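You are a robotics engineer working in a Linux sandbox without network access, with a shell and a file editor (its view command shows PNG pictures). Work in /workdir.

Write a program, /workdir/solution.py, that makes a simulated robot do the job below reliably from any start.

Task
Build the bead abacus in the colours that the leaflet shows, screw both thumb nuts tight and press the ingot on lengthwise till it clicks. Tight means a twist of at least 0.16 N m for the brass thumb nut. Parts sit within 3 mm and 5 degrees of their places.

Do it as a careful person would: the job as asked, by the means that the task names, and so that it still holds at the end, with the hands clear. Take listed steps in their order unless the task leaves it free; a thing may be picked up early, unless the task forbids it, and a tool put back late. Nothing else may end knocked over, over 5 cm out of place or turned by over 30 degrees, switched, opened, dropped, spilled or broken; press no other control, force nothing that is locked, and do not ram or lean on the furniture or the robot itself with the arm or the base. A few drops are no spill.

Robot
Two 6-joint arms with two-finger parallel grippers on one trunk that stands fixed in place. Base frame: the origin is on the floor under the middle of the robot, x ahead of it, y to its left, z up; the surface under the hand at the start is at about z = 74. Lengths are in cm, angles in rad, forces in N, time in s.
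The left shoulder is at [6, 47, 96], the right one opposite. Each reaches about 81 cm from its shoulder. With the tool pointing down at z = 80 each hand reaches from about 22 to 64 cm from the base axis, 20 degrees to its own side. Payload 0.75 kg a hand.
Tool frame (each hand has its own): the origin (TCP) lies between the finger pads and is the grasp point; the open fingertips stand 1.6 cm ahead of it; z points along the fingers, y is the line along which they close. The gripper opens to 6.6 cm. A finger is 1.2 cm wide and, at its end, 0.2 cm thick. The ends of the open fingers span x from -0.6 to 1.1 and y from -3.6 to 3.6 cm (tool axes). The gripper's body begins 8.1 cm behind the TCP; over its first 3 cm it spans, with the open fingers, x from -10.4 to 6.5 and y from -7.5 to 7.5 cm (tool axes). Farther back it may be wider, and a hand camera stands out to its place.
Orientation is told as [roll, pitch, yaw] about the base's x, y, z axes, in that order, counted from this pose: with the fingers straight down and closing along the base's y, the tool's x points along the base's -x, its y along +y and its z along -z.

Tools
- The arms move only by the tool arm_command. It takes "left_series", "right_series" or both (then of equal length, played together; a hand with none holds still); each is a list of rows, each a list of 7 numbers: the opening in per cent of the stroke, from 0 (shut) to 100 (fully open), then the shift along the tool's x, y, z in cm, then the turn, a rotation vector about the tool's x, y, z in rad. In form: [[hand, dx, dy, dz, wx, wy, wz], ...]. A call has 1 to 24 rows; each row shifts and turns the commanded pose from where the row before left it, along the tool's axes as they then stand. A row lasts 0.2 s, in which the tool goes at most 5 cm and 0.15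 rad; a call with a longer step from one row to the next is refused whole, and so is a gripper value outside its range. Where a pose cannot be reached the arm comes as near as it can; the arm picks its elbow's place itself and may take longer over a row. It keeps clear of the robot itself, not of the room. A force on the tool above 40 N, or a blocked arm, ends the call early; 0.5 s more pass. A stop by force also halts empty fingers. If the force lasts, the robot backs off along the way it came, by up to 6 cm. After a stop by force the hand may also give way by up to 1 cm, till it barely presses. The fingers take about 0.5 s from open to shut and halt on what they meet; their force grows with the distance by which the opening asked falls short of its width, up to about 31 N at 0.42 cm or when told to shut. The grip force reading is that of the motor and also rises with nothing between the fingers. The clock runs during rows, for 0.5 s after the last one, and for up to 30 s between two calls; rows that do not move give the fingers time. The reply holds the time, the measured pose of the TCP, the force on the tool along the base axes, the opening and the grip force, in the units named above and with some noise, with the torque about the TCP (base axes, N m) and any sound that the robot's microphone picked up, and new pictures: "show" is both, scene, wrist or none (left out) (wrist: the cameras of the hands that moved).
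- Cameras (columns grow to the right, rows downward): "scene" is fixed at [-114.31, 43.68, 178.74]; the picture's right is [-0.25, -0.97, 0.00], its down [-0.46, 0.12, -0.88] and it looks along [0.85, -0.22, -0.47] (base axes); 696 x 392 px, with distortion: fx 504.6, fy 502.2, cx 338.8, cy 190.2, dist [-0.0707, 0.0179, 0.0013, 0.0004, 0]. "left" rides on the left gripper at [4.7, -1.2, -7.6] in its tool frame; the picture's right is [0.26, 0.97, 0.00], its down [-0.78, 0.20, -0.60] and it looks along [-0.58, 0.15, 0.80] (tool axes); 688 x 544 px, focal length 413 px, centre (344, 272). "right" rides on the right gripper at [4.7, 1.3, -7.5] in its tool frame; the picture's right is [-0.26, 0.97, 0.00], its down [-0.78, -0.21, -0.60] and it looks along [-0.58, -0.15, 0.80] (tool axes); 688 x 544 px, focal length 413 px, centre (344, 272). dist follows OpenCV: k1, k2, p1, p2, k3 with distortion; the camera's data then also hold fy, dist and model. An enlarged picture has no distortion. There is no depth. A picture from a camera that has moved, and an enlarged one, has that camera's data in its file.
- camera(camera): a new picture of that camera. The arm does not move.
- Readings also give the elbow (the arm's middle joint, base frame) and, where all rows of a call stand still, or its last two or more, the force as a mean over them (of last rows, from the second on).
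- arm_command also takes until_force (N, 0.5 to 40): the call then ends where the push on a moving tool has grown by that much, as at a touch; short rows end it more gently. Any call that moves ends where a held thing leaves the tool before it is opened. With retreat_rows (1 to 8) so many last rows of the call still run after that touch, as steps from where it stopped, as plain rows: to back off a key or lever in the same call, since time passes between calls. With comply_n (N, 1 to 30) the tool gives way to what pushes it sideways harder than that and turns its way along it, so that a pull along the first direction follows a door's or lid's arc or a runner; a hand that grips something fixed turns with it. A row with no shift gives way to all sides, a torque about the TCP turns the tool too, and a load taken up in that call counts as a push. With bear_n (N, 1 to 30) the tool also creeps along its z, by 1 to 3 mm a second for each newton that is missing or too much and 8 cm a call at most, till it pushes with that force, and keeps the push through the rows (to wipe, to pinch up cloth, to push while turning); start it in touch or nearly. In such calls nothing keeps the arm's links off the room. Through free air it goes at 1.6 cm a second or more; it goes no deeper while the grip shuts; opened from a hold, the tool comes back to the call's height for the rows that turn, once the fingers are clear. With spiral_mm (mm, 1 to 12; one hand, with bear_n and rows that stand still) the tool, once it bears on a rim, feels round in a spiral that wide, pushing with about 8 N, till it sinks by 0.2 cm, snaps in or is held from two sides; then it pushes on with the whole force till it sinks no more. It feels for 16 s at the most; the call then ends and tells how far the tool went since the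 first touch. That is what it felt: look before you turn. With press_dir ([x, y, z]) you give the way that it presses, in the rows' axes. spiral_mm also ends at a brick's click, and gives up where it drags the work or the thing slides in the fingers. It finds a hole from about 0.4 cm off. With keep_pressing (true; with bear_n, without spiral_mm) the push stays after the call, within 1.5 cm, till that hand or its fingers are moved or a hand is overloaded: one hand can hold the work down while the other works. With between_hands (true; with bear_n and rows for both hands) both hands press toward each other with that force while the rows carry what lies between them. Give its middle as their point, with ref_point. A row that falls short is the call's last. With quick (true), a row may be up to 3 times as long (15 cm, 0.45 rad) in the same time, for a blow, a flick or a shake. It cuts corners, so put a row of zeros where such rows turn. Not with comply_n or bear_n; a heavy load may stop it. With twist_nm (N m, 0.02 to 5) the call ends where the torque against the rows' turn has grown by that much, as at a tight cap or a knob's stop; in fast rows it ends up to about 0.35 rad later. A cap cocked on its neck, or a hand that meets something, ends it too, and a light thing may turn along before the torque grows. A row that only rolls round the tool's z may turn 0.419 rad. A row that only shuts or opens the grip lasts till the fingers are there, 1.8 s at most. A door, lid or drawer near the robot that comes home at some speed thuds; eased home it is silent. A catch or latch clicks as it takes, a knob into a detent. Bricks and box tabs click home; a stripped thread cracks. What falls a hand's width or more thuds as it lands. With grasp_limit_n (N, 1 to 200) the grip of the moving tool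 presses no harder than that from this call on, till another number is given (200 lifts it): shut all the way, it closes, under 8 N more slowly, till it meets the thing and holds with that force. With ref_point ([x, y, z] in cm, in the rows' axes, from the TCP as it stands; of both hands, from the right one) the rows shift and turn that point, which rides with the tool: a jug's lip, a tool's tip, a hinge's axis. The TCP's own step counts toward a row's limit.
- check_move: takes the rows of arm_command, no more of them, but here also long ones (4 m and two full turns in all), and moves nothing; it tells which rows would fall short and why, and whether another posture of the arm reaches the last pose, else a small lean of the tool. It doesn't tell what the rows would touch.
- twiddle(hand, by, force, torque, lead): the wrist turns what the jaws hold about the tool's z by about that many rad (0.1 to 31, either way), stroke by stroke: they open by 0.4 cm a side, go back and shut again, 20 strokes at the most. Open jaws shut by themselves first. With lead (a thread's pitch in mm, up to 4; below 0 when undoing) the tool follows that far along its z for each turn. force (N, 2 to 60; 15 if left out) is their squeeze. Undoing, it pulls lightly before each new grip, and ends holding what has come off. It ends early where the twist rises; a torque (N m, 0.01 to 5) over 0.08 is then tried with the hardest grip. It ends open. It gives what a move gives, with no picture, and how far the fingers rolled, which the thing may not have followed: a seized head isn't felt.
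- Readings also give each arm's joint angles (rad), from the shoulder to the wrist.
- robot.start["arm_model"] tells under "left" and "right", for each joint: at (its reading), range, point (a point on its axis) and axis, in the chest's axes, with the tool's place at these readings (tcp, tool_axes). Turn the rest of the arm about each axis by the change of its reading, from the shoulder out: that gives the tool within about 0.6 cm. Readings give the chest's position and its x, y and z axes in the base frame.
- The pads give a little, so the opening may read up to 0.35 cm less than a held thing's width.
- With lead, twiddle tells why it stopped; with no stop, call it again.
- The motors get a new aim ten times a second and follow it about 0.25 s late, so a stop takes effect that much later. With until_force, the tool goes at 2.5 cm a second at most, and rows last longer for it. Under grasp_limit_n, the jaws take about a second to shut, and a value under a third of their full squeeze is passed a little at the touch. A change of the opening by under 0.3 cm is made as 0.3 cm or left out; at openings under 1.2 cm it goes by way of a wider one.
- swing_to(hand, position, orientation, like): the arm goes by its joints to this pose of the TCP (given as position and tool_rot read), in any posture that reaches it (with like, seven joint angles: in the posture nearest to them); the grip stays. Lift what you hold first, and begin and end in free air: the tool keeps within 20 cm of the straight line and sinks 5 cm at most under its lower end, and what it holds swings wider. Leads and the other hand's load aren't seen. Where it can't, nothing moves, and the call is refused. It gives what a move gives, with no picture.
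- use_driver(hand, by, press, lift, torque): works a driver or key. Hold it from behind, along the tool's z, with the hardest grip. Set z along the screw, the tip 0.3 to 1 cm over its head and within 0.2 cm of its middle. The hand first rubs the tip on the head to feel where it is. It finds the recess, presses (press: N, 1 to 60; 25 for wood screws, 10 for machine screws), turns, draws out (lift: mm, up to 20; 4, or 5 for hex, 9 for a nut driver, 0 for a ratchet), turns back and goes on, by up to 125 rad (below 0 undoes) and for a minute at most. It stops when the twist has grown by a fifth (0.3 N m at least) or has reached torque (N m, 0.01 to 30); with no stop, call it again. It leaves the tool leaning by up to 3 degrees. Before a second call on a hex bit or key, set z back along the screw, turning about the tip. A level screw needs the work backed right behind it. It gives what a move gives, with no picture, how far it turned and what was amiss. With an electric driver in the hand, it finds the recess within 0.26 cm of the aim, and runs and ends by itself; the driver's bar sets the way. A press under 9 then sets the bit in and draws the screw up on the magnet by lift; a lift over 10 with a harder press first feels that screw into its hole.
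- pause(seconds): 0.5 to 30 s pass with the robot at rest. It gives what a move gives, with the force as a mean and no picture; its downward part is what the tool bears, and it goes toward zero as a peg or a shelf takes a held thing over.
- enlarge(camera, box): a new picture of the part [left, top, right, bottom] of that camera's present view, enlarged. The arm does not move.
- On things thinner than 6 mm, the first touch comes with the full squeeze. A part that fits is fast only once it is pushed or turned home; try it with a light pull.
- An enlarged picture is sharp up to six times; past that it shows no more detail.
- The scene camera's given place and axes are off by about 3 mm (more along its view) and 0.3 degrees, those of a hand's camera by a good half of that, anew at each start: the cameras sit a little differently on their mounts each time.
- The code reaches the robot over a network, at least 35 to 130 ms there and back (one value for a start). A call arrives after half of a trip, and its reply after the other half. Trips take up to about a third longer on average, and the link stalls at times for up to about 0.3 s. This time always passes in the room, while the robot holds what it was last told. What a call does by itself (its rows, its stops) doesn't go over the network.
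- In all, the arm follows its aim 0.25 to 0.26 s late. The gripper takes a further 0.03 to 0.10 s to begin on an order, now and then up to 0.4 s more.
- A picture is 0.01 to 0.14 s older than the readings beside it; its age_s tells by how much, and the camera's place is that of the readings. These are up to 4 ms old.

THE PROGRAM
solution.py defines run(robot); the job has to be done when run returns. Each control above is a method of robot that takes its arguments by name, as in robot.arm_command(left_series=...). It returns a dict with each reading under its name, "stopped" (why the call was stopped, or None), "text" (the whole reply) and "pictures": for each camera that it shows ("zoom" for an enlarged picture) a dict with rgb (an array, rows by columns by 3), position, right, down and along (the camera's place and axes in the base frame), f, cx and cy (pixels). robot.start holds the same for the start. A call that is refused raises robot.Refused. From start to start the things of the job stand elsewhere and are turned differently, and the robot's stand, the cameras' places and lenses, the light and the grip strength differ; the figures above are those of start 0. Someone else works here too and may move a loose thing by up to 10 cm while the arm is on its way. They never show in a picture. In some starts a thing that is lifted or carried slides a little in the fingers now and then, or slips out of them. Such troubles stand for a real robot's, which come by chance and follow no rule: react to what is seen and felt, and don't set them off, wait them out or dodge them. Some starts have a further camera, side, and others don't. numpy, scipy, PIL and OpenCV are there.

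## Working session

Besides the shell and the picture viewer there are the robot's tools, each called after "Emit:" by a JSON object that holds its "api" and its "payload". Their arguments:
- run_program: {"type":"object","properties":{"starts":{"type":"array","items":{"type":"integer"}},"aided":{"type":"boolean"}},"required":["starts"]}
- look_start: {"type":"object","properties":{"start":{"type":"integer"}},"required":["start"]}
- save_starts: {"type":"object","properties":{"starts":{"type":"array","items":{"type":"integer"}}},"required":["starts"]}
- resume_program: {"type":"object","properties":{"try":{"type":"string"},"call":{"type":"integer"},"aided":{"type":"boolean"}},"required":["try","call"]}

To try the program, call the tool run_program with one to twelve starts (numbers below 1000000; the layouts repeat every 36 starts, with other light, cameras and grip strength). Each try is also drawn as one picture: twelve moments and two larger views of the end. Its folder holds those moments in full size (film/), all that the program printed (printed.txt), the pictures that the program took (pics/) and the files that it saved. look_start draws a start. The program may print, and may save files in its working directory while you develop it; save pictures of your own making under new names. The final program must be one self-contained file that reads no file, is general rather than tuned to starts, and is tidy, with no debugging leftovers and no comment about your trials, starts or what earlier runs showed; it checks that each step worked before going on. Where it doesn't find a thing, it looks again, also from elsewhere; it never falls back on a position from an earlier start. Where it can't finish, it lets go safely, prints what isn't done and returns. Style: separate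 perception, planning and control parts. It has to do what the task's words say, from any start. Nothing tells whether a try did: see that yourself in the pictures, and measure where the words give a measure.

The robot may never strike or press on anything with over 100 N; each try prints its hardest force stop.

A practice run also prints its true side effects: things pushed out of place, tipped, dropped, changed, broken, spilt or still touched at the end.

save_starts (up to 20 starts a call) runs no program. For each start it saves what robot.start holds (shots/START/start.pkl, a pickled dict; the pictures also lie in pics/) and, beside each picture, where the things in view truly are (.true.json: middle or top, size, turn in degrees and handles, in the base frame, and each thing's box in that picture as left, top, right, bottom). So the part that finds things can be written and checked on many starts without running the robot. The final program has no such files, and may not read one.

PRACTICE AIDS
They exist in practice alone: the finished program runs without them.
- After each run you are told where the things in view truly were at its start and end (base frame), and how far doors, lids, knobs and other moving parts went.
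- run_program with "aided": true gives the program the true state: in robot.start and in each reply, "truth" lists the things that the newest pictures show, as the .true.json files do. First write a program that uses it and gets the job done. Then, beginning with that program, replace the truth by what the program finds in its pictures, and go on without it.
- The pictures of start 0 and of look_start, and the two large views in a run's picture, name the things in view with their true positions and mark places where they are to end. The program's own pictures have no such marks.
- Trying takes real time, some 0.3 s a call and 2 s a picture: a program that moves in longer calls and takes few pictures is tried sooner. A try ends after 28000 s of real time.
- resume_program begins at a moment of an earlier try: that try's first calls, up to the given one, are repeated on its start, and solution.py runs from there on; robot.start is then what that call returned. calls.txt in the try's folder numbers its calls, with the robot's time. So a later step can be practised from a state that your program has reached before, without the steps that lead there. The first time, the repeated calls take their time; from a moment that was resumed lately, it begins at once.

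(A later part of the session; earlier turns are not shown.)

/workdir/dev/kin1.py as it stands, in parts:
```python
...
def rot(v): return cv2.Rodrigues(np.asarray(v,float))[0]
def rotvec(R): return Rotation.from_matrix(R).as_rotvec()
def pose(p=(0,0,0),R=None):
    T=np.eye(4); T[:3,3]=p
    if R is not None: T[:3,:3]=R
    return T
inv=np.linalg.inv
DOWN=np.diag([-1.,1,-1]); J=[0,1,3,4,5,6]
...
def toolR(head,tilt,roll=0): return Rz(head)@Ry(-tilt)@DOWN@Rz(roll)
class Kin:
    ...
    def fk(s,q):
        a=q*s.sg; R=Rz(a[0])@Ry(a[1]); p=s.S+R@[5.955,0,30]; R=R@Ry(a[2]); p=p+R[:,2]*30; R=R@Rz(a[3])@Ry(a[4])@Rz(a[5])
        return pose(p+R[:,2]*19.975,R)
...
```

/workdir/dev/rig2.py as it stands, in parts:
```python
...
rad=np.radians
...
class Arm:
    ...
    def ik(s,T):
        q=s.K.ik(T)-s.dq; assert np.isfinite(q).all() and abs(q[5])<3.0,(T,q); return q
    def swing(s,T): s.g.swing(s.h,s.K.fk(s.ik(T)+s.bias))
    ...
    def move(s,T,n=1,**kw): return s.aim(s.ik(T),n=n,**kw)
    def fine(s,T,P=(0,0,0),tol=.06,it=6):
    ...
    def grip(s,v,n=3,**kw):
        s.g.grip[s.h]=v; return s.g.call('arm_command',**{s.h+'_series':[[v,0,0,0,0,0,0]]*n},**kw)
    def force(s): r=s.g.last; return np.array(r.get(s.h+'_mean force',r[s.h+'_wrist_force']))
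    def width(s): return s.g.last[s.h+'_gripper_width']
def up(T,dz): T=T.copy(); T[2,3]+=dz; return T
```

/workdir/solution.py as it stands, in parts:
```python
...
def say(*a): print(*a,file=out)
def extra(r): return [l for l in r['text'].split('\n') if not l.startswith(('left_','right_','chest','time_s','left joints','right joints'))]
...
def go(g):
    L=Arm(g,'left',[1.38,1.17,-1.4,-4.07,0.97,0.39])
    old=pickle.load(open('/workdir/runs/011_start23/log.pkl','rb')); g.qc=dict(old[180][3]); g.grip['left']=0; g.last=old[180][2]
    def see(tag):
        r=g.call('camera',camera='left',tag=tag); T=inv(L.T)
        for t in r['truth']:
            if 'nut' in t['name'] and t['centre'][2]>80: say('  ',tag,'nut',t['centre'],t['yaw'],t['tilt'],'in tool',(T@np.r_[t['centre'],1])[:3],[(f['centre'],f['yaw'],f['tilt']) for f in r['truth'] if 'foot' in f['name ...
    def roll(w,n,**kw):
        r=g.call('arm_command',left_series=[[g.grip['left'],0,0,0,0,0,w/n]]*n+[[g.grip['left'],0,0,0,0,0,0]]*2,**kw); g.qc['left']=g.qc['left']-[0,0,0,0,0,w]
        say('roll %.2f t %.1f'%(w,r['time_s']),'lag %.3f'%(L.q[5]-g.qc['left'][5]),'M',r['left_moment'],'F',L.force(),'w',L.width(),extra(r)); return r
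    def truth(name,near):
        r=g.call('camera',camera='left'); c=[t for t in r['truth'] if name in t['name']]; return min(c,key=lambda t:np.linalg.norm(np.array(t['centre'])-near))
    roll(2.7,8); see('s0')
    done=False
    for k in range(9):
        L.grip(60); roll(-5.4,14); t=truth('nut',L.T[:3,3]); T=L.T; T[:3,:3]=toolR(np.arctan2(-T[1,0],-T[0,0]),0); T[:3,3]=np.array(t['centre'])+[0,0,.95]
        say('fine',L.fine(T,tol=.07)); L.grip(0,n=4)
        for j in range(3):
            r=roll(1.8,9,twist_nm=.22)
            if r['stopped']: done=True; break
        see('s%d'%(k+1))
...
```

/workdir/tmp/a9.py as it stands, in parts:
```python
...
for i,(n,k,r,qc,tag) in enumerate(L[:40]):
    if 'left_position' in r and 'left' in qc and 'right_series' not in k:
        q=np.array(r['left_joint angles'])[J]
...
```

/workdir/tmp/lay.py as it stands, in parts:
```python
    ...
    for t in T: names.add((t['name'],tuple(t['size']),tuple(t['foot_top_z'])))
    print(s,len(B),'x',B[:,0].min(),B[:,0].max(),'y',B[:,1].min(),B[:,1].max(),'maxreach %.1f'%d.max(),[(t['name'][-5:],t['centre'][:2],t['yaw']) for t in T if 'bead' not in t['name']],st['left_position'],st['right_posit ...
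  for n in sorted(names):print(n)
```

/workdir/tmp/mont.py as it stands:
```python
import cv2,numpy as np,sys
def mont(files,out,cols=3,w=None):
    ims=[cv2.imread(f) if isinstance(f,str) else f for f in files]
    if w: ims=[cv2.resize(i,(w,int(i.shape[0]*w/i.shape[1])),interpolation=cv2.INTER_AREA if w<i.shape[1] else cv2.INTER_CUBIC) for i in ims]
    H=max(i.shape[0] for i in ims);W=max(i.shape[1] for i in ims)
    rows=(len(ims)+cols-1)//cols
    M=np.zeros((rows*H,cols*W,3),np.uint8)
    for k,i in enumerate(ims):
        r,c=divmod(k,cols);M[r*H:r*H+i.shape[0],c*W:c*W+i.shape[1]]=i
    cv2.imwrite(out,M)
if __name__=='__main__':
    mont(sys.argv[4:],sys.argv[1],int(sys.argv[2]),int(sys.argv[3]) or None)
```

```bash
cd /workdir; cat runs/013*/out.txt | sed 's/  */ /g' | grep -v 'roll -5.40' | cut -c1-250
```

```text
roll 2.70 t 204.2 lag 0.009 M [0.2, -0.07, 0.07] F [ 0.91 -2.33 4.93] w 2.21 []
 s0 nut [29.5, 9.9, 92.3] 92.0 0 in tool [-0.29 -0.01 0.82] [([29.7, 1.6, 82.7], -89.0, 0)] tool [29.75 9.75 93.13] [-0. -0.01 -1. ]
fine (2, array([-0.03, -0.04, -0.17]))
roll 1.80 t 215.8 lag 0.004 M [-0.01, 0.09, 0.06] F [ 0.44 -1.34 0.06] w 2.24 []
roll 1.80 t 218.6 lag 0.008 M [0.04, 0.05, 0.08] F [ 0.18 -0.93 0.04] w 2.24 []
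roll 1.80 t 221.4 lag 0.005 M [-0.02, 0.11, 0.07] F [ 1.15 -0.14 -0.11] w 2.24 []
 s1 nut [29.6, 9.9, 92.4] 142.0 1 in tool [ 0.06 -0.02 1.15] [([29.8, 1.7, 82.8], -89.0, 1)] tool [29.53 9.9 93.54] [ 0.01 0. -1. ]
fine (3, array([-0. , 0.03, 0.23]))
roll 1.80 t 233.9 lag 0.007 M [0.25, 0.06, 0.08] F [ 0.85 -0.99 2.87] w 2.28 []
roll 1.80 t 236.6 lag 0.007 M [0.03, 0.05, 0.06] F [-0.28 0.5 2.01] w 2.28 []
roll 1.80 t 239.4 lag 0.002 M [0.21, 0.05, 0.09] F [ 0.46 -0.65 0.96] w 2.28 []
 s2 nut [29.6, 10.2, 92.1] -168.0 0 in tool [-0.13 0. 0.74] [([29.9, 1.9, 82.7], -88.0, 0)] tool [29.72 10.14 92.84] [-0.01 -0.01 -1. ]
fine (4, array([ 0.04, 0.05, -0.07]))
roll 1.80 t 252.9 lag 0.001 M [0.05, 0.0, 0.09] F [ 1.59 -2.2 0.25] w 2.28 []
roll 1.80 t 255.7 lag 0.004 M [0.07, 0.12, 0.05] F [ 1.31 -1.77 -0.02] w 2.28 []
roll 1.80 t 258.4 lag 0.003 M [0.0, 0.02, 0.1] F [ 0.91 -0.89 -0.23] w 2.28 []
 s3 nut [29.5, 10.2, 92.0] -114.0 0 in tool [-0.1 -0.05 1.11] [([29.8, 1.9, 82.7], -88.0, 0)] tool [29.55 10.11 93.11] [-0. -0.01 -1. ]
fine (2, array([-0. , -0.03, -0.14]))
roll 1.80 t 270.0 lag 0.011 M [-0.03, -0.03, 0.12] F [0.02 0.6 0.45] w 2.21 []
roll 1.80 t 272.8 lag 0.004 M [0.02, -0.16, 0.11] F [ 0.65 -2.02 2.14] w 2.21 []
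roll 1.80 t 275.5 lag 0.006 M [0.04, 0.14, 0.08] F [0.6 0.28 4.3 ] w 2.21 []
 s4 nut [29.5, 10.4, 91.9] -62.0 0 in tool [-0.01 -0.02 1.07] [([30.2, 2.1, 82.7], -85.0, 0)] tool [29.5 10.37 92.97] [-0. 0.01 -1. ]
fine (1, array([ 0.02, -0.05, -0.06]))
roll 1.80 t 286.1 lag -0.000 M [0.22, -0.08, 0.11] F [ 1.41 -2.27 1.61] w 2.18 []
roll 1.80 t 288.9 lag 0.001 M [-0.14, -0.32, 0.09] F [-2.16 2.02 -0.04] w 2.18 []
roll 1.80 t 291.6 lag 0.002 M [0.06, -0.19, 0.07] F [-0.52 1.96 0.58] w 2.18 []
 s5 nut [29.6, 10.7, 91.8] -10.0 0 in tool [ 0.05 -0.01 1. ] [([30.2, 2.4, 82.7], -86.0, 0)] tool [29.55 10.7 92.8 ] [-0. 0.03 -1. ]
fine (5, array([ 0.09, -0.2 , -0.06]))
roll 1.80 t 307.2 lag -0.000 M [0.01, -0.11, 0.08] F [-0.28 0.36 0.04] w 2.18 []
roll 1.80 t 309.9 lag 0.001 M [-0.15, -0.26, 0.08] F [-2.55 2.7 0.25] w 2.18 []
roll 1.80 t 312.7 lag 0.008 M [0.06, 0.02, 0.12] F [-0.35 3.58 2.61] w 2.18 []
 s6 nut [29.9, 11.2, 91.8] 37.0 0 in tool [0.26 0.01 0.95] [([30.0, 3.0, 82.7], -89.0, 0)] tool [29.7 11.3 92.76] [-0.01 0.05 -1. ]
fine (5, array([ 0.1 , -0.32, -0.04]))
roll 1.80 t 328.1 lag 0.005 M [-0.22, -0.02, 0.1] F [ 1.23 -2.32 0.09] w 2.21 []
roll 1.80 t 331.7 lag 0.009 M [-0.11, -0.07, 0.29] F [ 1.49 -3.48 0.25] w 2.21 []
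roll 1.80 t 335.5 lag 0.000 M [-0.02, 0.0, 0.02] F [ 0.72 -1.44 0.85] w 0.0 ['stopped in row 11 (left hand): the held thing left the tool; the commanded pose is now the measured one']
 s7 nut [31.8, 11.0, 91.8] 171.0 2 in tool [ 2.04 -0.16 1.04] [([25.2, 6.1, 82.7], -141.0, 2)] tool [30.01 11.96 92.87] [-0.01 0.01 -1. ]
roll 0.03 t 336.7 lag 0.010 M [0.03, 0.08, 0.07] F [-0.99 0.64 1.13] w 0.0 []
roll 0.03 t 337.9 lag 0.014 M [-0.02, 0.09, 0.09] F [-1.23 0.83 1.08] w 0.0 []
roll 0.03 t 339.1 lag 0.002 M [-0.05, -0.02, 0.1] F [-2.13 2.19 0.25] w 0.0 []
roll 0.03 t 340.2 lag 0.006 M [-0.04, 0.01, 0.12] F [-1.45 1.33 0.33] w 0.0 []
roll 0.03 t 341.4 lag 0.014 M [0.04, 0.06, 0.07] F [-0.73 1.09 0.75] w 0.0 []
roll 0.03 t 342.5 lag 0.004 M [0.03, -0.04, 0.04] F [-0.48 0.67 1.02] w 0.0 []
 end nut [31.8, 11.0, 91.8] 171.0 2 in tool [ 1.99 -0.52 1.07] [([25.2, 6.0, 82.7], -141.0, 2)] tool [30. 11.97 92.89] [-0.01 0.01 -1. ]
roll -0.05 t 343.8 lag -0.012 M [0.07, 0.02, -0.08] F [-0.18 -0.08 0.97] w 0.0 []
roll -0.05 t 345.0 lag -0.004 M [0.05, 0.07, -0.03] F [ 0.45 -1.28 1.21] w 0.0 []
 open nut [31.4, 11.5, 91.7] 170.0 1 in tool [ 1.32 -0.67 1.17] [([25.0, 6.4, 82.6], -142.0, 1)] tool [29.95 11.78 92.87] [-0. 0.01 -1. ]
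(1, array([-0.01, -0.01, -0.03]))
w 2.48
{'name': 'lucky ingot', 'centre': [52.5, 11.8, 83.0], 'size': [4.0, 2.7, 2.4], 'yaw': 66.0, 'tilt': 1, 'foot_top_z': [81.8, 84.2]}
{'name': 'lucky ingot', 'centre': [25.1, 6.6, 93.9], 'size': [4.0, 2.7, 2.4], 'yaw': 38.0, 'tilt': 0, 'foot_top_z': [92.7, 95.2]}
in hand [ 0.14 -0.08 1.16]
-0.5 [ 0.3 1.2 -2.5] [] [25.0, 6.5, 93.4] 38.0 0 [24.99 6.33 94.54]
0.1 [ 0.25 -0.52 1.91] [] [24.8, 6.4, 92.3] 37.0 1 [24.78 6.28 93.38]
0.5 [-3.03 4.87 -0.43] [] [25.1, 6.3, 92.3] 38.0 1 [25.08 6.15 93.36]
0 [-3.29 4.65 1.65] [] [25.1, 6.2, 92.3] 39.0 1 [25.09 6.11 93.36] [([25.1, 6.4, 82.6], 1)]
1 [-1.26 1.92 2.32] [] [25.2, 6.1, 92.1] 39.0 1 [25.2 5.93 93.19] [([25.2, 6.3, 82.7], 1)]
2 [-1.55 2.8 5.14] [] [25.3, 6.0, 91.9] 39.0 1 [25.26 5.89 93.06] [([25.2, 6.2, 82.7], 1)]
3 [-1.61 2.63 8.96] [] [25.4, 5.9, 91.9] 39.0 1 [25.34 5.78 93.05] [([25.3, 6.2, 82.7], 2)]
4 [-0.97 2.07 11.02] [] [25.5, 5.8, 91.9] 39.0 2 [25.45 5.67 93.04] [([25.3, 6.1, 82.7], 2)]
5 [-0.15 1.34 15.83] [] [25.6, 5.7, 91.9] 39.0 2 [25.52 5.6 92.98] [([25.4, 6.0, 82.8], 3)]
6 [-0.89 1.62 17.67] [] [25.6, 5.7, 91.9] 39.0 3 [25.55 5.57 92.99] [([25.4, 6.0, 82.8], 3)]
7 [-0.33 2.25 20.49] [] [25.7, 5.6, 91.9] 39.0 3 [25.63 5.46 93.04] [([25.4, 6.0, 82.8], 3)]
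8 [-0.43 2.35 23.75] [] [25.7, 5.5, 92.0] 39.0 3 [25.7 5.36 93.06] [([25.5, 5.9, 82.8], 4)]
9 [-0.41 2.69 27.07] [] [25.8, 5.4, 92.0] 39.0 3 [25.74 5.26 93.06] [([25.5, 5.8, 82.8], 4)]
{'name': 'lucky ingot', 'centre': [24.8, 6.4, 91.8], 'size': [4.0, 2.7, 2.4], 'yaw': 42.0, 'tilt': 1, 'foot_top_z': [90.6, 93.1]}
```

```bash
cd /workdir; python3 - <<'E'
import pickle,cv2,sys
sys.path.insert(0,'tmp')
from mont import mont
for d in ('011','012','013'):
    L=pickle.load(open(f'runs/{d}_start23/log.pkl','rb'))
    print(d,[(i,e[0],[l for l in e[2]['text'].split('\n') if 'heard' in l]) for i,e in enumerate(L) if 'heard' in e[2]['text']])
print([k for k in L[-3][2].keys() if 'left' not in k and 'right' not in k])
ids=[i for i,e in enumerate(L) if e[0]=='camera']
print(ids)
pre=[i for i in ids if L[i][4]=='prepick'][0]; k=ids.index(pre)
sel=[ids[2],pre,ids[k+3],ids[k+6],ids[-2],ids[-1]]
mont([cv2.imread(f'runs/013_start23/im{i:04d}_left.png') for i in sel],'tmp/m1.png',3)
E
```

```text
011 [(30, 'arm_command', ['heard: thud']), (61, 'arm_command', ['heard: thud'])]
012 []
013 []
['stopped', 'text', 'time_s', 'chest position', 'chest axes', 'truth', 'pictures']
[1, 4, 11, 14, 22, 25, 34, 37, 44, 47, 53, 56, 67, 70, 81, 88, 92, 99, 104, 106, 109, 117, 119, 121, 123, 125, 127, 129, 131, 133, 135, 137, 139, 141, 145]
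```

View /workdir/tmp/m1.png

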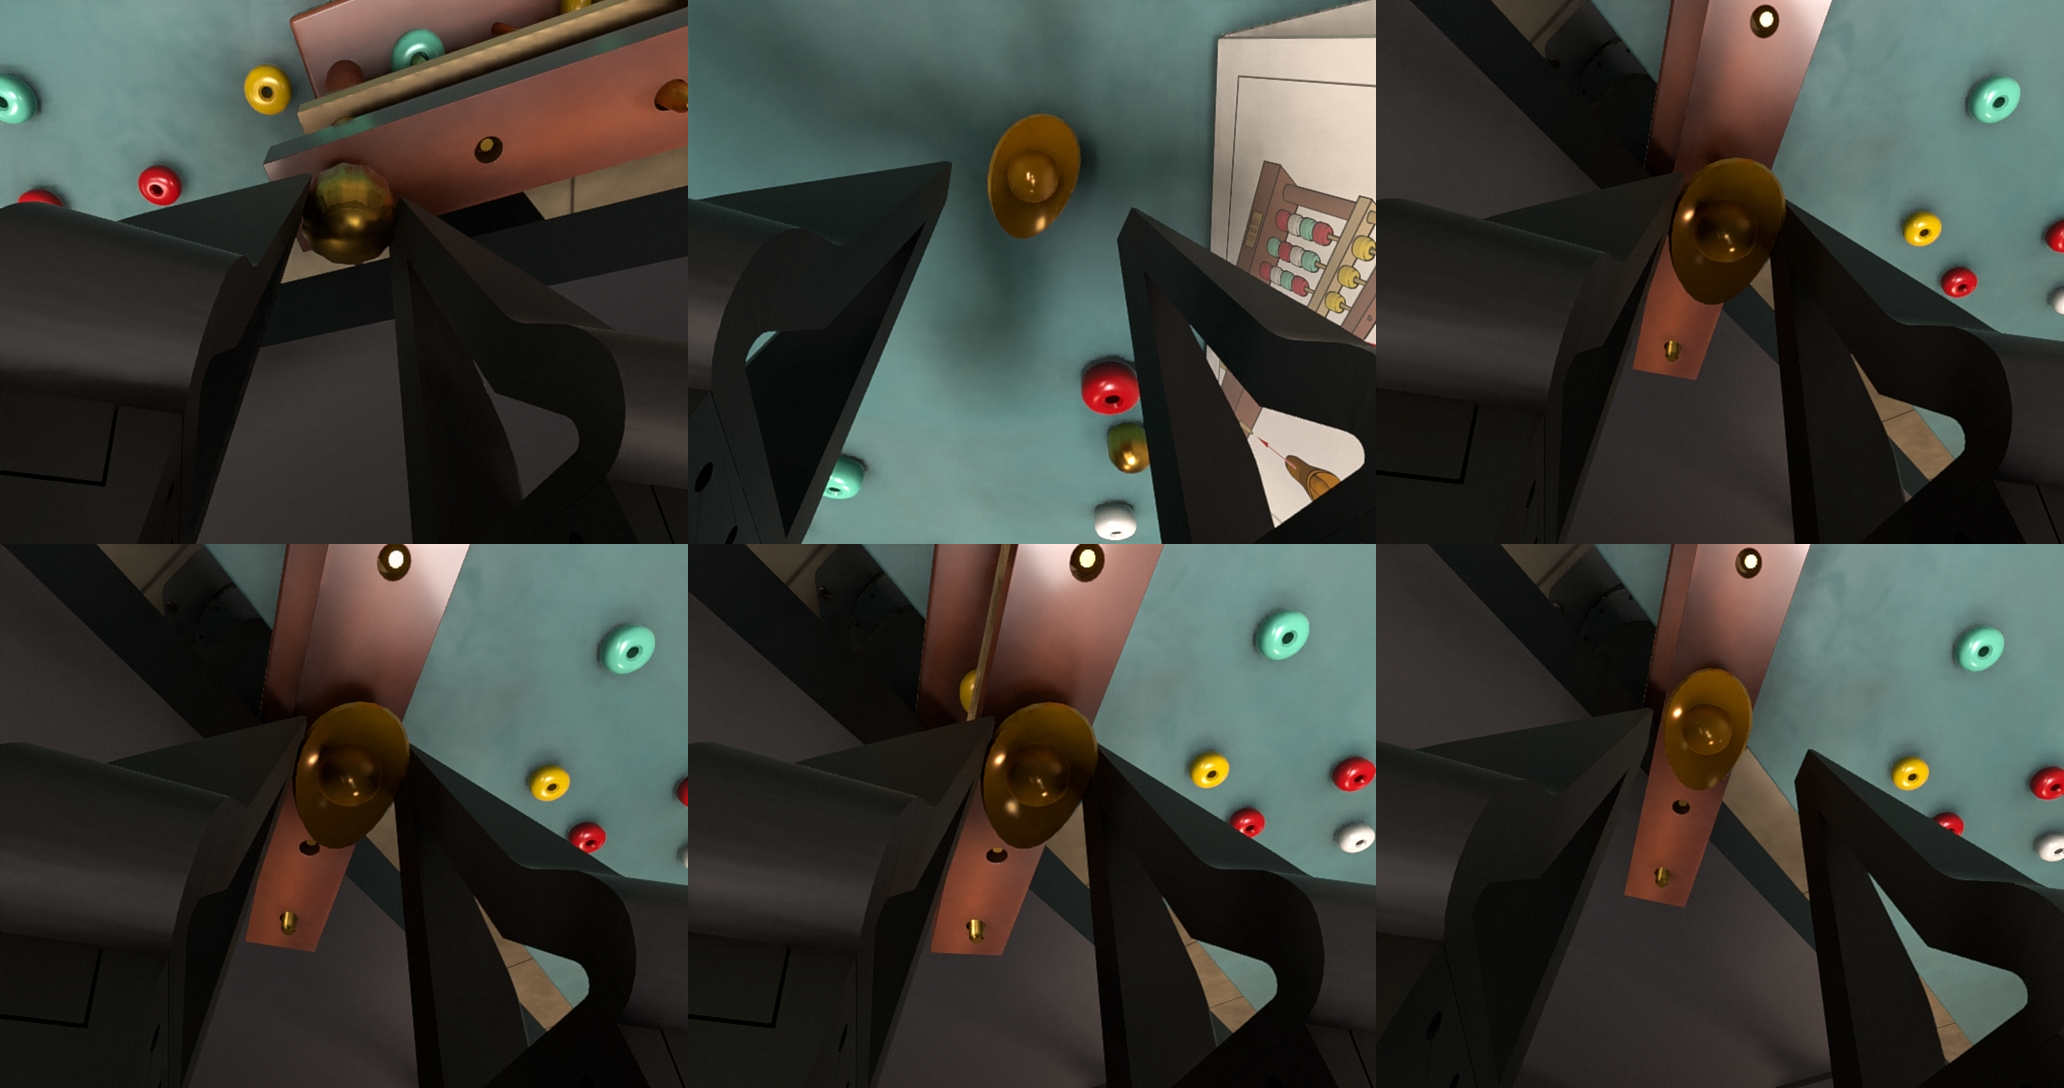

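```bash
cd /workdir; cp solution.py tmp/phys2.py; python3 - <<'E'
import pickle
L=pickle.load(open('runs/011_start23/log.pkl','rb'))
for i,e in enumerate(L):
    if 158<i<168: print(i,e[0],e[4],e[2].get('time_s'),e[2].get('left_position'),e[2].get('right_position'))
s=open('solution.py').read()
i=s.index("    roll(2.7,8); see('s0')")
s=s[:i].replace("g.qc=dict(old[180][3]); g.grip['left']=0; g.last=old[180][2]","g.qc=dict(old[162][3]); g.last=old[162][2]")+'''    L.swing(pose([38,20,99],toolR(rad(-60),0))); g.grip['left']=70
    T=pose([52.5,11.9,76.1],toolR(rad(-114),0)); L.move(up(T,10),n=8); L.move(up(T,4)); L.fine(up(T,3),tol=.1); L.move(T,n=3); say(L.fine(T,tol=.1,it=3))
    L.grip(0,n=5); say('w',L.width()); L.move(up(T,8),n=4); L.move(pose([38,10,97],toolR(rad(-90),0)),n=8)
    for turn in (0,180):
        f=truth('foot',0); xy=np.array(f['centre'][:2]); Rt=toolR(rad(f['yaw']+turn),0); L.move(pose([*xy,96],Rt),n=5); L.fine(pose([*xy,95],Rt),tol=.2)
        t=truth('ingot',0); P=(inv(L.T)@np.r_[t['centre'],1])[:3]; say('in hand',P)
        Rt=Rz((rad(f['yaw']-t['yaw'])+np.pi/2)%np.pi-np.pi/2)@Rt
        def rep(tag,r):
            t=truth('ingot',0); say(tag,L.force(),extra(r),t['centre'],t['yaw'],t['tilt'],L.T[:3,3],[(f['centre'],f['yaw'],f['tilt']) for f in g.log[-1][2]['truth'] if 'foot' in f['name'] or 'rail' in f['name']])
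        for d in (-.5,.1,.5):
            T=pose(np.r_[xy,91.4+1.2-d]-Rt@P,Rt); r=L.move(T,n=2,hold=2)
            if d<0: L.fine(T,P)
            rep(d,r)
        for i in range(7):
            r=g.go('left',g.K['left'].ik(up(g.K['left'].fk(g.qc['left']),-.55)),hold=2); rep(i,r)
            if 'click' in r['text'] or r['stopped'] or L.force()[2]>30: break
        if r['stopped']: g.qc['left']=L.q
        r=L.move(up(T,2),n=5,hold=2); rep('pull',r)
        if g.log[-1][2]['truth'][0]['centre'][2]>83.2: break
'''
open('solution.py','w').write(s)
E
sed -n '160,168p' runs/011_start23/calls.txt
```

```text
159 camera depth 2.4 None None None
160 arm_command  177.3 [35.47, 31.88, 100.68] [29.86, 1.4, 91.19]
161 arm_command  179.0 [35.47, 31.88, 100.68] [29.74, 1.44, 99.06]
162 camera after None None None
163 arm_command  182.1 [35.47, 31.88, 100.69] [39.49, -39.75, 103.25]
164 arm_command  183.9 [39.82, 14.27, 96.68] [39.48, -39.78, 103.24]
165 arm_command  185.5 [40.04, 14.91, 80.28] [39.46, -39.78, 103.24]
166 arm_command  186.5 [40.2, 14.81, 78.76] [39.46, -39.78, 103.24]
167 camera prepick None None None
160 175.1 s camera
161 177.3 s arm_command
162 179.0 s arm_command
163 179.1 s camera
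164 182.1 s arm_command
165 183.9 s arm_command
166 185.5 s arm_command
167 186.5 s arm_command
168 186.5 s camera
```

```bash
cd /workdir; sed -i 's/old\[162\]/old[163]/g' solution.py
```

```text
(no output)
```

Emit:
{"api": "resume_program", "payload": {"try": "011_start23", "call": 164, "aided": true}}

```text
start 23: the program ran to its end; ended at 220 s after 41 calls; force stops 0; side effects: abacus ingot is still touched; picture: runs/014_start23/film.png
truly, at the start (base frame, cm): abacus foot middle [46.0, -3.0, 82.7], turned -90.0 degrees; abacus bead middle [54.2, -14.1, 74.8], turned -56.0 degrees; abacus bead middle [38.5, -27.3, 74.8], turned -162.0 degrees; abacus bead middle [57.1, 20.1, 74.8], turned 84.0 degrees; abacus bead middle [34.2, 30.4, 74.8], turned -42.0 degrees; abacus bead middle [31.2, -19.3, 74.8], turned 120.0 degrees; abacus bead middle [38.0, -5.6, 74.8], turned -122.0 degrees; abacus bead middle [39.7, -19.8, 74.8], turned 164.0 degrees; abacus bead middle [30.7, -12.1, 74.8], turned 91.0 degrees; abacus beam middle [45.6, 21.4, 74.6], turned -87.0 degrees; abacus top rail middle [60.5, -32.5, 74.7], turned -8.0 degrees; brass thumb nut middle [40.3, 14.6, 75.1], turned -90.0 degrees; brass thumb nut middle [55.3, -4.8, 75.1], turned 177.0 degrees; lucky ingot middle [52.5, 11.9, 75.2], turned 66.0 degrees; leaflet middle [69.1, -5.7, 87.3], turned -86.0 degrees
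truly, at the end (base frame, cm): abacus foot middle [29.6, 2.0, 83.9], turned -88.0 degrees; abacus bead middle [54.5, 0.3, 74.8], turned -81.0 degrees; abacus bead middle [38.5, -27.3, 74.8], turned -162.0 degrees; abacus bead middle [38.0, -5.6, 74.8], turned -122.0 degrees; abacus bead middle [39.7, -19.8, 74.8], turned 164.0 degrees; abacus beam middle [29.7, 2.0, 86.4], turned -88.0 degrees; abacus top rail middle [29.8, 1.8, 91.1], turned 92.0 degrees; brass thumb nut middle [55.3, -4.8, 75.1], turned 177.0 degrees; lucky ingot middle [29.8, 1.8, 93.1], turned 91.0 degrees; leaflet middle [69.1, -5.7, 87.3], turned -86.0 degrees
```

```bash
cd /workdir; cat runs/014*/out.txt | sed 's/  */ /g' | cut -c1-250
```

```text
(2, array([-0.04, -0.15, -0.19]))
w 2.48
in hand [-0.01 0. 1.21]
-0.5 [ 1.2 -4.7 -0.3] [] [29.8, 1.5, 92.9] 90.0 1 [29.78 1.59 94.15] [([29.8, 1.6, 82.7], -89.0, 0), ([29.9, 1.6, 89.9], 92.0, 0)]
0.1 [0.87 0.38 1.87] [] [29.8, 1.5, 92.5] 90.0 1 [29.79 1.57 93.74] [([29.8, 1.6, 82.7], -89.0, 0), ([29.9, 1.6, 89.9], 92.0, 0)]
0.5 [ 0.12 -0.4 2.17] [] [29.8, 1.6, 92.1] 90.0 1 [29.77 1.64 93.35] [([29.8, 1.6, 82.7], -89.0, 0), ([29.9, 1.6, 89.9], 92.0, 0)]
0 [ 0.87 -2.09 9.31] [] [29.8, 1.6, 91.9] 90.0 1 [29.8 1.59 93.15] [([29.8, 1.6, 82.7], -89.0, 0), ([29.9, 1.6, 89.9], 92.0, 0)]
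1 [-0.08 0. 14.3 ] [] [29.8, 1.6, 91.9] 90.0 1 [29.81 1.58 93.13] [([29.8, 1.6, 82.7], -89.0, 0), ([29.9, 1.6, 89.9], 92.0, 0)]
2 [-0.83 1.11 17. ] [] [29.8, 1.6, 91.9] 90.0 1 [29.81 1.58 93.12] [([29.8, 1.6, 82.7], -89.0, 0), ([29.9, 1.6, 89.9], 92.0, 0)]
3 [-1.81 3.38 20.52] ['heard: snap'] [29.8, 1.6, 91.8] 90.0 0 [29.84 1.62 93.01] [([29.8, 1.6, 82.7], -89.0, 0), ([29.9, 1.6, 89.9], 92.0, 0)]
4 [-3.01 6.03 25.87] [] [29.8, 1.6, 91.8] 90.0 0 [29.85 1.6 93. ] [([29.8, 1.6, 82.7], -89.0, 0), ([29.9, 1.6, 89.9], 92.0, 0)]
5 [-4.08 8.75 31.57] [] [29.9, 1.6, 91.8] 90.0 0 [29.9 1.59 92.99] [([29.8, 1.6, 82.7], -89.0, 0), ([29.9, 1.6, 89.9], 92.0, 0)]
pull [-2.27 5.61 -7.69] [] [29.8, 1.8, 93.1] 91.0 2 [29.81 1.78 94.25] [([29.6, 2.0, 83.9], -88.0, 2), ([29.8, 1.8, 91.1], 92.0, 2)]
```

```bash
cd /workdir
df -h /workdir | tail -1; cat > tmp/c2.py <<'E'
import sys; sys.path.insert(0,'/workdir/dev')
from rig2 import *
import glob
def jac(K,q):
    T=K.fk(q); Jm=np.zeros((6,6))
    for k in range(6):
        d=np.zeros(6); d[k]=1e-5; T2=K.fk(q+d); Jm[:3,k]=(T2-T)[:3,3]/1e-3; Jm[3:,k]=rotvec(T2[:3,:3]@T[:3,:3].T)/1e-5
    return Jm
import matplotlib
E
cat > tmp/c2.py <<'E'
import sys; sys.path.insert(0,'/workdir/dev')
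from rig2 import *
np.set_printoptions(precision=4)
def jac(K,q):
    T=K.fk(q); Jm=np.zeros((6,6))
    for k in range(6):
        d=np.zeros(6); d[k]=1e-5; T2=K.fk(q+d); Jm[:3,k]=(T2-T)[:3,3]/1e-3; Jm[3:,k]=rotvec(T2[:3,:3]@T[:3,:3].T)/1e-5
    return Jm
for runs,h in ((['010_start23','011_start23','014_start23'],'left'),(['010_start23','011_start23'],'right'),(['007_start4'],'left'),(['007_start4'],'right')):
    K=Kin(h); D=[]
    for d in runs:
        L=pickle.load(open(f'runs/{d}/log.pkl','rb')); qp=None
        for i,(n,k,r,qc,tag) in enumerate(L):
            if n=='twiddle': break
            if n!='arm_command' or h+'_series' not in k or h not in qc: continue
            q=K.ik(pose(r[h+'_position'],Rotation.from_euler('xyz',r[h+'_tool_rot']).as_matrix()@DOWN))
            if abs(qc[h]-q).max()>.15 or not np.isfinite(q).all(): continue
            W=np.r_[r.get(h+'_mean force',r[h+'_wrist_force']),r[h+'_moment']]
            if qp is not None: D.append(np.r_[q,qc[h]-q,jac(K,q).T@W,q-qp])
            qp=q
    D=np.array(D); q,lag,tau,dq=D[:,:6],D[:,6:12],D[:,12:18],D[:,18:]
    print(runs,h,len(D))
    Tq=np.array([K.fk(x) for x in q]); a=q*K.sg
    rt=np.hypot(*(Tq[:,:2,3]-K.S[:2]).T); re=5.955*np.cos(a[:,1])+30*np.sin(a[:,1]); rw=re+30*np.sin(a[:,1]+a[:,2])
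    G={1:[re,rw,rt-rw],2:[rw-re,rt-rw],4:[rt-rw]}
    for j in range(6):
        A=np.c_[tuple([tau[:,j],np.ones(len(D))]+[g/50 for g in G.get(j,[])])]; x=np.linalg.lstsq(A,lag[:,j],rcond=None)[0]
        m=(abs(dq[:,j])>.004)&(abs(D[:,12+j])<100); 
        B=np.c_[tuple([np.sign(dq[:,j]),np.ones(len(D))]+[g/50 for g in G.get(j,[])])][m]; y=np.linalg.lstsq(B,lag[m,j],rcond=None)[0]
        print(j,'k %.1f'%(1/x[0]),x[1:],'res %.4f'%np.std(A@x-lag[:,j]),'| play',y,'res %.4f'%(1.48*np.median(abs(B@y-lag[m,j]))),m.sum())
E
python3 tmp/c2.py
```

```text
/dev/vda        252G  2.0G   80G   3% /
['010_start23', '011_start23', '014_start23'] left 152
0 k -137.8 [-0.0008] res 0.0045 | play [ 0.0038 -0.0002] res 0.0030 38
1 k -253.8 [-0.0005  0.0313 -0.0295 -0.0142] res 0.0092 | play [ 0.0102 -0.0101 -0.0148 -0.002  -0.0058] res 0.0036 75
2 k -254.0 [ 0.0062 -0.0278 -0.0156] res 0.0060 | play [ 0.0069  0.0006 -0.0206 -0.0104] res 0.0053 93
3 k -405.2 [0.0002] res 0.0046 | play [ 0.001  -0.0001] res 0.0033 97
4 k -427.7 [-0.0004 -0.0108] res 0.0065 | play [ 0.0025 -0.0004 -0.0046] res 0.0050 133
5 k -15.8 [-0.0001] res 0.0057 | play [0.0038 0.0002] res 0.0046 106
['010_start23', '011_start23'] right 92
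0 k -108.3 [0.0008] res 0.0043 | play [0.0034 0.0009] res 0.0024 27
1 k -224.0 [ 0.0031  0.0492 -0.0427 -0.0019] res 0.0097 | play [ 0.0135  0.0115 -0.0163 -0.0279  0.0083] res 0.0033 46
2 k -314.5 [ 0.0012 -0.0126 -0.0343] res 0.0056 | play [ 0.0047  0.0087 -0.0243 -0.0578] res 0.0062 58
3 k -79.6 [0.] res 0.0037 | play [ 0.0012 -0.0006] res 0.0033 68
4 k -749.4 [-0.0035  0.0136] res 0.0042 | play [ 0.0006 -0.0023  0.0048] res 0.0034 80
5 k -14.9 [0.0007] res 0.0043 | play [0.0034 0.0011] res 0.0038 70
['007_start4'] left 79
0 k -228.7 [0.01] res 0.0049 | play [0.0045 0.0104] res 0.0021 39
1 k -190.2 [ 0.0587  0.0062 -0.0969 -0.0091] res 0.0093 | play [ 0.0138  0.3643  0.5576 -0.6329  0.0215] res 0.0015 27
2 k -257.4 [-0.0214  0.0799 -0.0556] res 0.0037 | play [ 0.0066 -0.2453  0.4547 -0.0221] res 0.0048 48
3 k -65.1 [-0.0298] res 0.0115 | play [-0.0003 -0.0315] res 0.0049 56
4 k -47191.8 [-0.0441  0.0545] res 0.0088 | play [ 0.0016 -0.0432  0.0356] res 0.0050 55
5 k -11.4 [0.0103] res 0.0127 | play [0.0051 0.0104] res 0.0052 57
['007_start4'] right 7
0 k 136.3 [-0.002] res 0.0012 | play [ 0.0025 -0.0025] res 0.0000 1
1 k 975.8 [-21.2373 -35.4151  35.4155  -0.1061] res 0.0001 | play [ 0.0087 -0.0087 -0.0012 -0.0064  0.0001] res 0.0000 1
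2 k -1800.2 [ 38.0254 -63.4838   0.1178] res 0.0001 | play [ -0.0156  40.9798 -68.3829   0.4423] res 0.0000 4
3 k 615.4 [0.0019] res 0.0006 | play [-0.0004  0.0004] res 0.0000 1
4 k -308.4 [-0.0046 -0.0907] res 0.0023 | play [-0.0042 -0.0046 -0.0486] res 0.0000 3
5 k -10.7 [-0.0004] res 0.0022 | play [0.0025 0.0025] res 0.0000 1
```

```bash
cd /workdir; cat > tmp/c3.py <<'E'
import sys; sys.path.insert(0,'/workdir/dev')
from rig2 import *
np.set_printoptions(precision=4)
L=pickle.load(open('runs/013_start23/log.pkl','rb'))
R=[e[2] for e in L if 'right_position' in e[2]][2:]
for k in ('right_position','right_tool_rot','right_joint angles','right_elbow','right_wrist_force','right_moment','right_gripper_width'):
    A=np.array([r[k] for r in R],float); print(k,A.mean(0),np.diff(A,axis=0).std(0)/2**.5)
L=pickle.load(open('runs/011_start23/log.pkl','rb')); K=Kin('left')
rows=[]
for i,e in enumerate(L[:180]):
    if e[0]=='camera' and 'left' in e[2]['pictures'] and 'left_position' in L[i-1][2]:
        p=e[2]['pictures']['left']; r=L[i-1][2]; U,_,V=np.linalg.svd(np.c_[p['right'],p['down'],p['along']]); Tc=pose(p['position'],U@V)
        T1=pose(r['left_position'],Rotation.from_euler('xyz',r['left_tool_rot']).as_matrix()@DOWN); qj=np.array(r['left_joint angles'])[J]; T2=K.fk(qj)
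        rows.append((Tc,T1,T2,qj,e[3]['left']))
for k in (1,2):
    C=np.array([np.r_[(inv(r[k])@r[0])[:3,3],rotvec((inv(r[k])@r[0])[:3,:3])] for r in rows]); print('cam in tool',k,C.mean(0),C.std(0))
Cm=pose(C.mean(0)[:3],rot(C.mean(0)[3:]))
Q=np.array([K.ik(r[0]@inv(Cm)) for r in rows]); print('q cam - q joints',(Q-np.array([r[3] for r in rows])).std(0)); print('q cam - q tool',(Q-np.array([K.ik(r[1]) for r in rows])).std(0))
print((np.array([r[4] for r in rows])-Q)[:22])
E
python3 tmp/c3.py
```

```text
right_position [ 39.3102 -39.8666 103.3701] [0.0016 0.0015 0.0023]
right_tool_rot [ 0.0388 -0.0143  0.2034] [0.0001 0.0002 0.0002]
right_joint angles [ 0.188  -0.0656  0.      1.737   0.038   1.457  -0.0206] [0.     0.0002 0.     0.     0.     0.     0.0002]
right_elbow [  9.9095 -46.2928 126.31  ] [0.0043 0.0075 0.    ]
right_wrist_force [ 0.2394  0.0569 -0.0229] [0.4387 0.5265 0.503 ]
right_moment [-0.0004  0.0012  0.0123] [0.0186 0.0194 0.0183]
right_gripper_width 3.9599999999999995 0.0
cam in tool 1 [ 4.731  -1.3359 -7.6247 -0.5429 -0.4172  1.2635] [0.0333 0.0232 0.0201 0.0007 0.0009 0.0007]
cam in tool 2 [ 4.739  -1.3271 -7.6073 -0.5431 -0.4175  1.2628] [0.0374 0.0355 0.0353 0.0012 0.0014 0.0009]
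q cam - q joints [0.0007 0.001  0.0015 0.0011 0.0008 0.0008]
q cam - q tool [0.0005 0.0011 0.002  0.001  0.0013 0.0009]
[[-0.0065 -0.0201 -0.0034  0.0058 -0.003  -0.0106]
 [ 0.0057 -0.0086 -0.01    0.0092 -0.0031 -0.0018]
 [-0.0017 -0.0083 -0.0072  0.0021 -0.0036  0.0077]
 [-0.0047 -0.0334 -0.0143  0.0009 -0.0062 -0.0055]
 [-0.0048 -0.0089 -0.0017 -0.0009 -0.005  -0.0022]
 [-0.0046 -0.011  -0.0022  0.0061 -0.0045  0.002 ]
 [-0.0038 -0.0354 -0.0217  0.0014  0.0008  0.0032]
 [-0.0076 -0.0112 -0.0073 -0.002  -0.0056 -0.0002]
 [-0.0031 -0.0121 -0.0081 -0.0018 -0.0089  0.0082]
 [-0.0027 -0.0129 -0.0125 -0.0017 -0.0018  0.0036]
 [-0.0027 -0.0114 -0.0025 -0.001  -0.0022 -0.0043]
 [-0.0023 -0.0149  0.0019 -0.0009 -0.007   0.008 ]
 [-0.0021 -0.014  -0.0015 -0.0024 -0.0011 -0.0047]
 [-0.0013 -0.0107 -0.002  -0.0033 -0.003  -0.0021]
 [-0.0021 -0.0075 -0.0043 -0.0102 -0.0019 -0.0028]
 [-0.0019 -0.0086 -0.0013 -0.0094 -0.0062 -0.0016]
 [-0.0017 -0.0379 -0.011   0.0024 -0.0034  0.0025]
 [-0.0062 -0.0066 -0.0038  0.0014 -0.0011 -0.0098]
 [-0.0029 -0.0071 -0.0044 -0.0021 -0.003   0.0078]
 [ 0.0093 -0.0039 -0.0088 -0.0029  0.0013  0.0046]
 [ 0.0039 -0.0047 -0.0047  0.002  -0.0017 -0.0047]]
```

```bash
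cd /workdir; cat > tmp/c4.py <<'E'
import sys; sys.path.insert(0,'/workdir/dev')
from rig2 import *
np.set_printoptions(precision=3)
exec(open('tmp/c2.py').read().split('for runs')[0].split('precision=4)')[1])
h='left';K=Kin(h)
L=pickle.load(open(f'runs/014_start23/log.pkl','rb'))
for i,(n,k,r,qc,tag) in enumerate(L):
    if n!='arm_command' or i<24: continue
    q=K.ik(pose(r[h+'_position'],Rotation.from_euler('xyz',r[h+'_tool_rot']).as_matrix()@DOWN)); W=np.r_[r.get(h+'_mean force',r[h+'_wrist_force']),r[h+'_moment']]
    print(W,'lag',qc[h]-q,'tau',-jac(K,q).T@W)
E
python3 tmp/c4.py; python3 - <<'E'
import pickle
st=pickle.load(open('shots/5/start.pkl','rb')); m=st['arm_model']['left']; print(m if not isinstance(m,dict) else {k:(v if k!='joints' else v[:3]) for k,v in m.items()}); print([k for k in st])
E
```

```text
[ 0.12 -0.4   2.17  0.07  0.01  0.04] lag [-0.007 -0.008 -0.005  0.007 -0.002 -0.009] tau [ 0.     1.05   0.682 -0.03   0.023 -0.044]
[ 0.87 -2.09  9.31  0.23  0.07  0.04] lag [-0.007 -0.007  0.004  0.007 -0.01  -0.007] tau [-0.058  4.575  3.101 -0.144  0.24  -0.056]
[-0.08  0.   14.3   0.28  0.11  0.02] lag [-0.007  0.002  0.007  0.006 -0.014 -0.008] tau [-0.016  7.006  3.986 -0.183 -0.248 -0.041]
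[-0.83  1.11 17.    0.3   0.08  0.03] lag [-0.007  0.013  0.006  0.007 -0.015 -0.009] tau [-0.085  8.347  4.489 -0.204 -0.474 -0.049]
[-1.81  3.38 20.52  0.33  0.14  0.06] lag [-0.005  0.02   0.009  0.006 -0.021 -0.007] tau [ 0.038 10.019  4.887 -0.247 -0.983 -0.085]
[-3.01  6.03 25.87  0.42  0.21  0.06] lag [-0.006  0.026  0.017  0.006 -0.032 -0.008] tau [ 0.121 12.568  5.68  -0.285 -1.621 -0.093]
[-4.08  8.75 31.57  0.48  0.21  0.03] lag [-0.005  0.034  0.023  0.006 -0.039 -0.008] tau [ 0.253 15.361  6.651 -0.25  -2.177 -0.066]
[-2.27  5.61 -7.69 -0.12  0.02 -0.01] lag [ 0.005 -0.031 -0.02   0.004 -0.001  0.003] tau [ 0.287 -3.903 -3.568  0.181 -1.08   0.017]
{'at': [0.71942, 0.18274, 0.0, 1.51442, -0.00035, 1.46712, 0.71558], 'range': [[-3.05433, 3.05433], [-1.81514, 1.22173], [0.0, 0.0], [0.03491, 3.10669], [-3.05433, 3.05433], [-1.8326, 2.19911], [-3.05433, 3.05433]], 'point': [[6.0, 47.0, -4.8], [6.0, 47.0, 0.0], [6.0, 47.0, 0.0], [14.51, 39.55, 28.42], [29.43, 26.48, 25.9], [36.89, 19.94, 24.63], [36.72, 20.1, 14.16]], 'axis': [[0.0, 0.0, -1.0], [0.6589, 0.7522, 0.0], [0.0, 0.0, 0.0], [0.6589, 0.7522, 0.0], [-0.7462, 0.6536, 0.1261], [0.6589, 0.7522, 0.0003], [0.0169, -0.0152, 0.9997]], 'slides': [False, False, False, False, False, False, False], 'tcp': [36.56, 20.24, 4.67], 'tool_axes': [[-0.9999, 0.0029, 0.0161], [0.0031, 0.9999, 0.0151], [-0.0161, 0.0152, -0.9998]]}
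['stopped', 'text', 'time_s', 'left_position', 'left_tool_rot', 'left_wrist_force', 'left_moment', 'left_gripper_width', 'left_grasp_force', 'left_joint angles', 'left_elbow', 'right_position', 'right_tool_rot', 'right_wrist_force', 'right_moment', 'right_gripper_width', 'right_grasp_force', 'right_joint angles', 'right_elbow', 'chest position', 'chest axes', 'head pan, tilt', 'pictures', 'arm_model']
```

```bash
cd /workdir
mkdir -p src; cat > src/b_geometry.py <<'E'
# ---------------------------------------------------------------- geometry

DOWN = np.diag([-1.0, 1.0, -1.0])       # tool axes with the fingers straight down
UP = np.array([0.0, 0.0, 1.0])


def rotation(vector):
    return cv2.Rodrigues(np.asarray(vector, float))[0]


def rotation_vector(matrix):
    return Rotation.from_matrix(matrix).as_rotvec()


def about(axis, angle):
    """Rotations about the x, y or z axis (0, 1, 2); takes an array of angles too."""
    angle = np.asarray(angle, float)
    i, j = (axis + 1) % 3, (axis + 2) % 3
    R = np.zeros(angle.shape + (3, 3))
    R[..., axis, axis] = 1
    R[..., i, i] = R[..., j, j] = np.cos(angle)
    R[..., j, i] = np.sin(angle)
    R[..., i, j] = -np.sin(angle)
    return R


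def pose(position=(0, 0, 0), R=np.eye(3)):
    position, R = np.asarray(position, float), np.asarray(R, float)
    T = np.zeros(np.broadcast_shapes(position.shape[:-1], R.shape[:-2]) + (4, 4))
    T[..., :3, :3], T[..., :3, 3], T[..., 3, 3] = R, position, 1
    return T


def upright(x, y, z, yaw=0.0):
    return pose([x, y, z], about(2, yaw))


def shifted(T, shift):
    return pose(T[..., :3, 3] + shift, T[..., :3, :3])


def apply(T, points):
    return np.asarray(points, float) @ np.swapaxes(T[..., :3, :3], -1, -2) + (
        T[:3, 3] if T.ndim == 2 else T[..., None, :3, 3])


def yaw_of(T):
    return np.arctan2(T[1, 0], T[0, 0])


def lean_of(T):
    """Angle between a frame's z axis and the vertical, whichever way up."""
    return np.arccos(min(abs(T[2, 2]), 1.0))


def wrap(angle, period=2 * np.pi):
    return (angle + period / 2) % period - period / 2


def tool_axes(heading, tilt=0.0, roll=0.0):
    """Fingers down, their tips swung out towards `heading` by `tilt`, then rolled."""
    return about(2, heading) @ about(1, -np.asarray(tilt)) @ DOWN @ about(2, roll)


class Kinematics:
    """Closed-form model of one arm: waist, shoulder, elbow and a three-joint wrist."""
    UPPER = np.array([5.955, 0.0, 30.0])
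    FOREARM = 30.0
    HAND = 19.975
    JOINTS = [0, 1, 3, 4, 5, 6]         # the readings hold one unused entry

    def __init__(self, start, side):
        model = start["arm_model"][side]
        self.shoulder = np.add(start["chest position"], model["point"][1])
        mirror = np.sign(model["axis"][0][2])
        self.signs = np.array([mirror, 1, 1, mirror, 1, mirror])
        self.low, self.high = np.array(model["range"])[self.JOINTS].T

    def links(self, q):
        """Elbow position, wrist position and tool pose."""
        a = np.moveaxis(q * self.signs, -1, 0)
        R = about(2, a[0]) @ about(1, a[1])
        elbow = self.shoulder + R @ self.UPPER
        R = R @ about(1, a[2])
        wrist = elbow + R[..., 2] * self.FOREARM
        R = R @ about(2, a[3]) @ about(1, a[4]) @ about(2, a[5])
        return elbow, wrist, pose(wrist + R[..., 2] * self.HAND, R)

    def forward(self, q):
        return self.links(q)[2]

    def inverse(self, T):
        """Joint angles with the elbow up and the wrist bent down; NaN out of reach."""
        d = T[..., :3, 3] - self.HAND * T[..., :3, 2] - self.shoulder
        span, upper, fore = np.linalg.norm(d, axis=-1), np.linalg.norm(self.UPPER), self.FOREARM
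        with np.errstate(invalid="ignore"):
            line = np.arccos(d[..., 2] / span)
            first = line - np.arccos((upper**2 + span**2 - fore**2) / (2 * upper * span))
            second = line + np.arccos((fore**2 + span**2 - upper**2) / (2 * fore * span))
        waist = np.arctan2(d[..., 1], d[..., 0])
        lift = first - np.arctan2(self.UPPER[0], self.UPPER[2])
        M = np.swapaxes(about(2, waist) @ about(1, second), -1, -2) @ T[..., :3, :3]
        return self.signs * np.stack([
            waist, lift, second - lift, np.arctan2(M[..., 1, 2], M[..., 0, 2]),
            np.arccos(np.clip(M[..., 2, 2], -1, 1)), np.arctan2(M[..., 2, 1], -M[..., 2, 0])], -1)

    def jacobian(self, q, point=(0, 0, 0)):
        """Shift of a point of the tool (cm) and turn of the tool (rad) per rad of each joint."""
        step = 1e-5
        T, moved = self.forward(q), self.forward(q + step * np.eye(6))
        shift = (moved - T)[:, :3] @ np.append(point, 1)
        return np.hstack([shift, rotation_vector(moved[:, :3, :3] @ T[:3, :3].T)]).T / step

    def comfortable(self, q):
        """Well inside the joint ranges, with the elbow and the wrist not stretched out."""
        inside = ((q > self.low + 0.15) & (q < self.high - 0.15)).all(-1)
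        return inside & (q[..., 2] > 0.55) & (q[..., 4] > 0.35) & (np.abs(q[..., 3]) < 1.3)
E
cat > src/a_head.py <<'E'
"""Builds the bead abacus with two soft arms and their hand cameras.

Lengths are in cm, angles in rad, forces in N. The file has five parts: geometry,
the kit's shapes, perception, planning, control; the job itself comes last.
"""
from dataclasses import dataclass, field

import cv2
import numpy as np
from numpy.linalg import inv, norm
from scipy import ndimage
from scipy.optimize import least_squares
from scipy.spatial.transform import Rotation

rad = np.radians
E
cat > dev/load.py <<'E'
import glob,types,sys,pickle,numpy as np
np.set_printoptions(precision=2,suppress=True,linewidth=170)
def source(): return '\n\n'.join(open(f).read() for f in sorted(glob.glob('/workdir/src/*.py')))
def load(g=None):
    m=types.ModuleType('sol'); sys.modules['sol']=m
    for f in sorted(glob.glob('/workdir/src/*.py')): exec(compile(open(f).read(),f,'exec'),m.__dict__)
    if g is not None: g.update({k:v for k,v in m.__dict__.items() if not k.startswith('__')})
    return m
sys.path.insert(0,'/workdir/tmp')
from mont import mont
E
cat > tmp/d1.py <<'E'
import sys; sys.path.insert(0,'/workdir/dev')
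from load import *; load(globals())
ims={}
for h in ('left','right'):
    A=[];M=[]
    for s in range(36):
        st=pickle.load(open(f'shots/{s}/start.pkl','rb')); p=st['pictures'][h]; A.append(p['rgb'])
        U,_,V=np.linalg.svd(np.c_[p['right'],p['down'],p['along']]); T=pose(st[h+'_position'],Rotation.from_euler('xyz',st[h+'_tool_rot']).as_matrix()@DOWN); C=inv(T)@pose(p['position'],U@V); M.append(np.r_[C[:3,3],rotation_vector(C[:3,:3]),p['f'],p['cx'],p['cy'],st[h+'_gripper_width'],p['rgb'].shape[1]])
    M=np.array(M); np.set_printoptions(precision=4); print(h,M.mean(0),'\n',M.std(0))
    ims[h]=(np.median(A,0)).astype(np.uint8)
pickle.dump(ims,open('tmp/med.pkl','wb'))
out=[]
for h in ims:
    im=(255*(ims[h]/255)**.5).astype(np.uint8)[...,::-1]; out.append(cv2.resize(im,None,fx=1.3,fy=1.3))
mont(out,'tmp/m1.png',2)
E
python3 tmp/d1.py
```

```text
left [  4.712   -1.2259  -7.635   -0.5438  -0.4184   1.264  413.4    344.     272.       6.5994 688.    ] 
 [0.0752 0.0681 0.0188 0.001  0.0011 0.0012 0.     0.     0.     0.0078 0.    ]
right [  4.7013   1.2635  -7.4938  -0.4482  -0.5825   1.7589 413.4    344.     272.       6.5994 688.    ] 
 [0.0638 0.0514 0.0205 0.0012 0.0011 0.0011 0.     0.     0.     0.0078 0.    ]
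```

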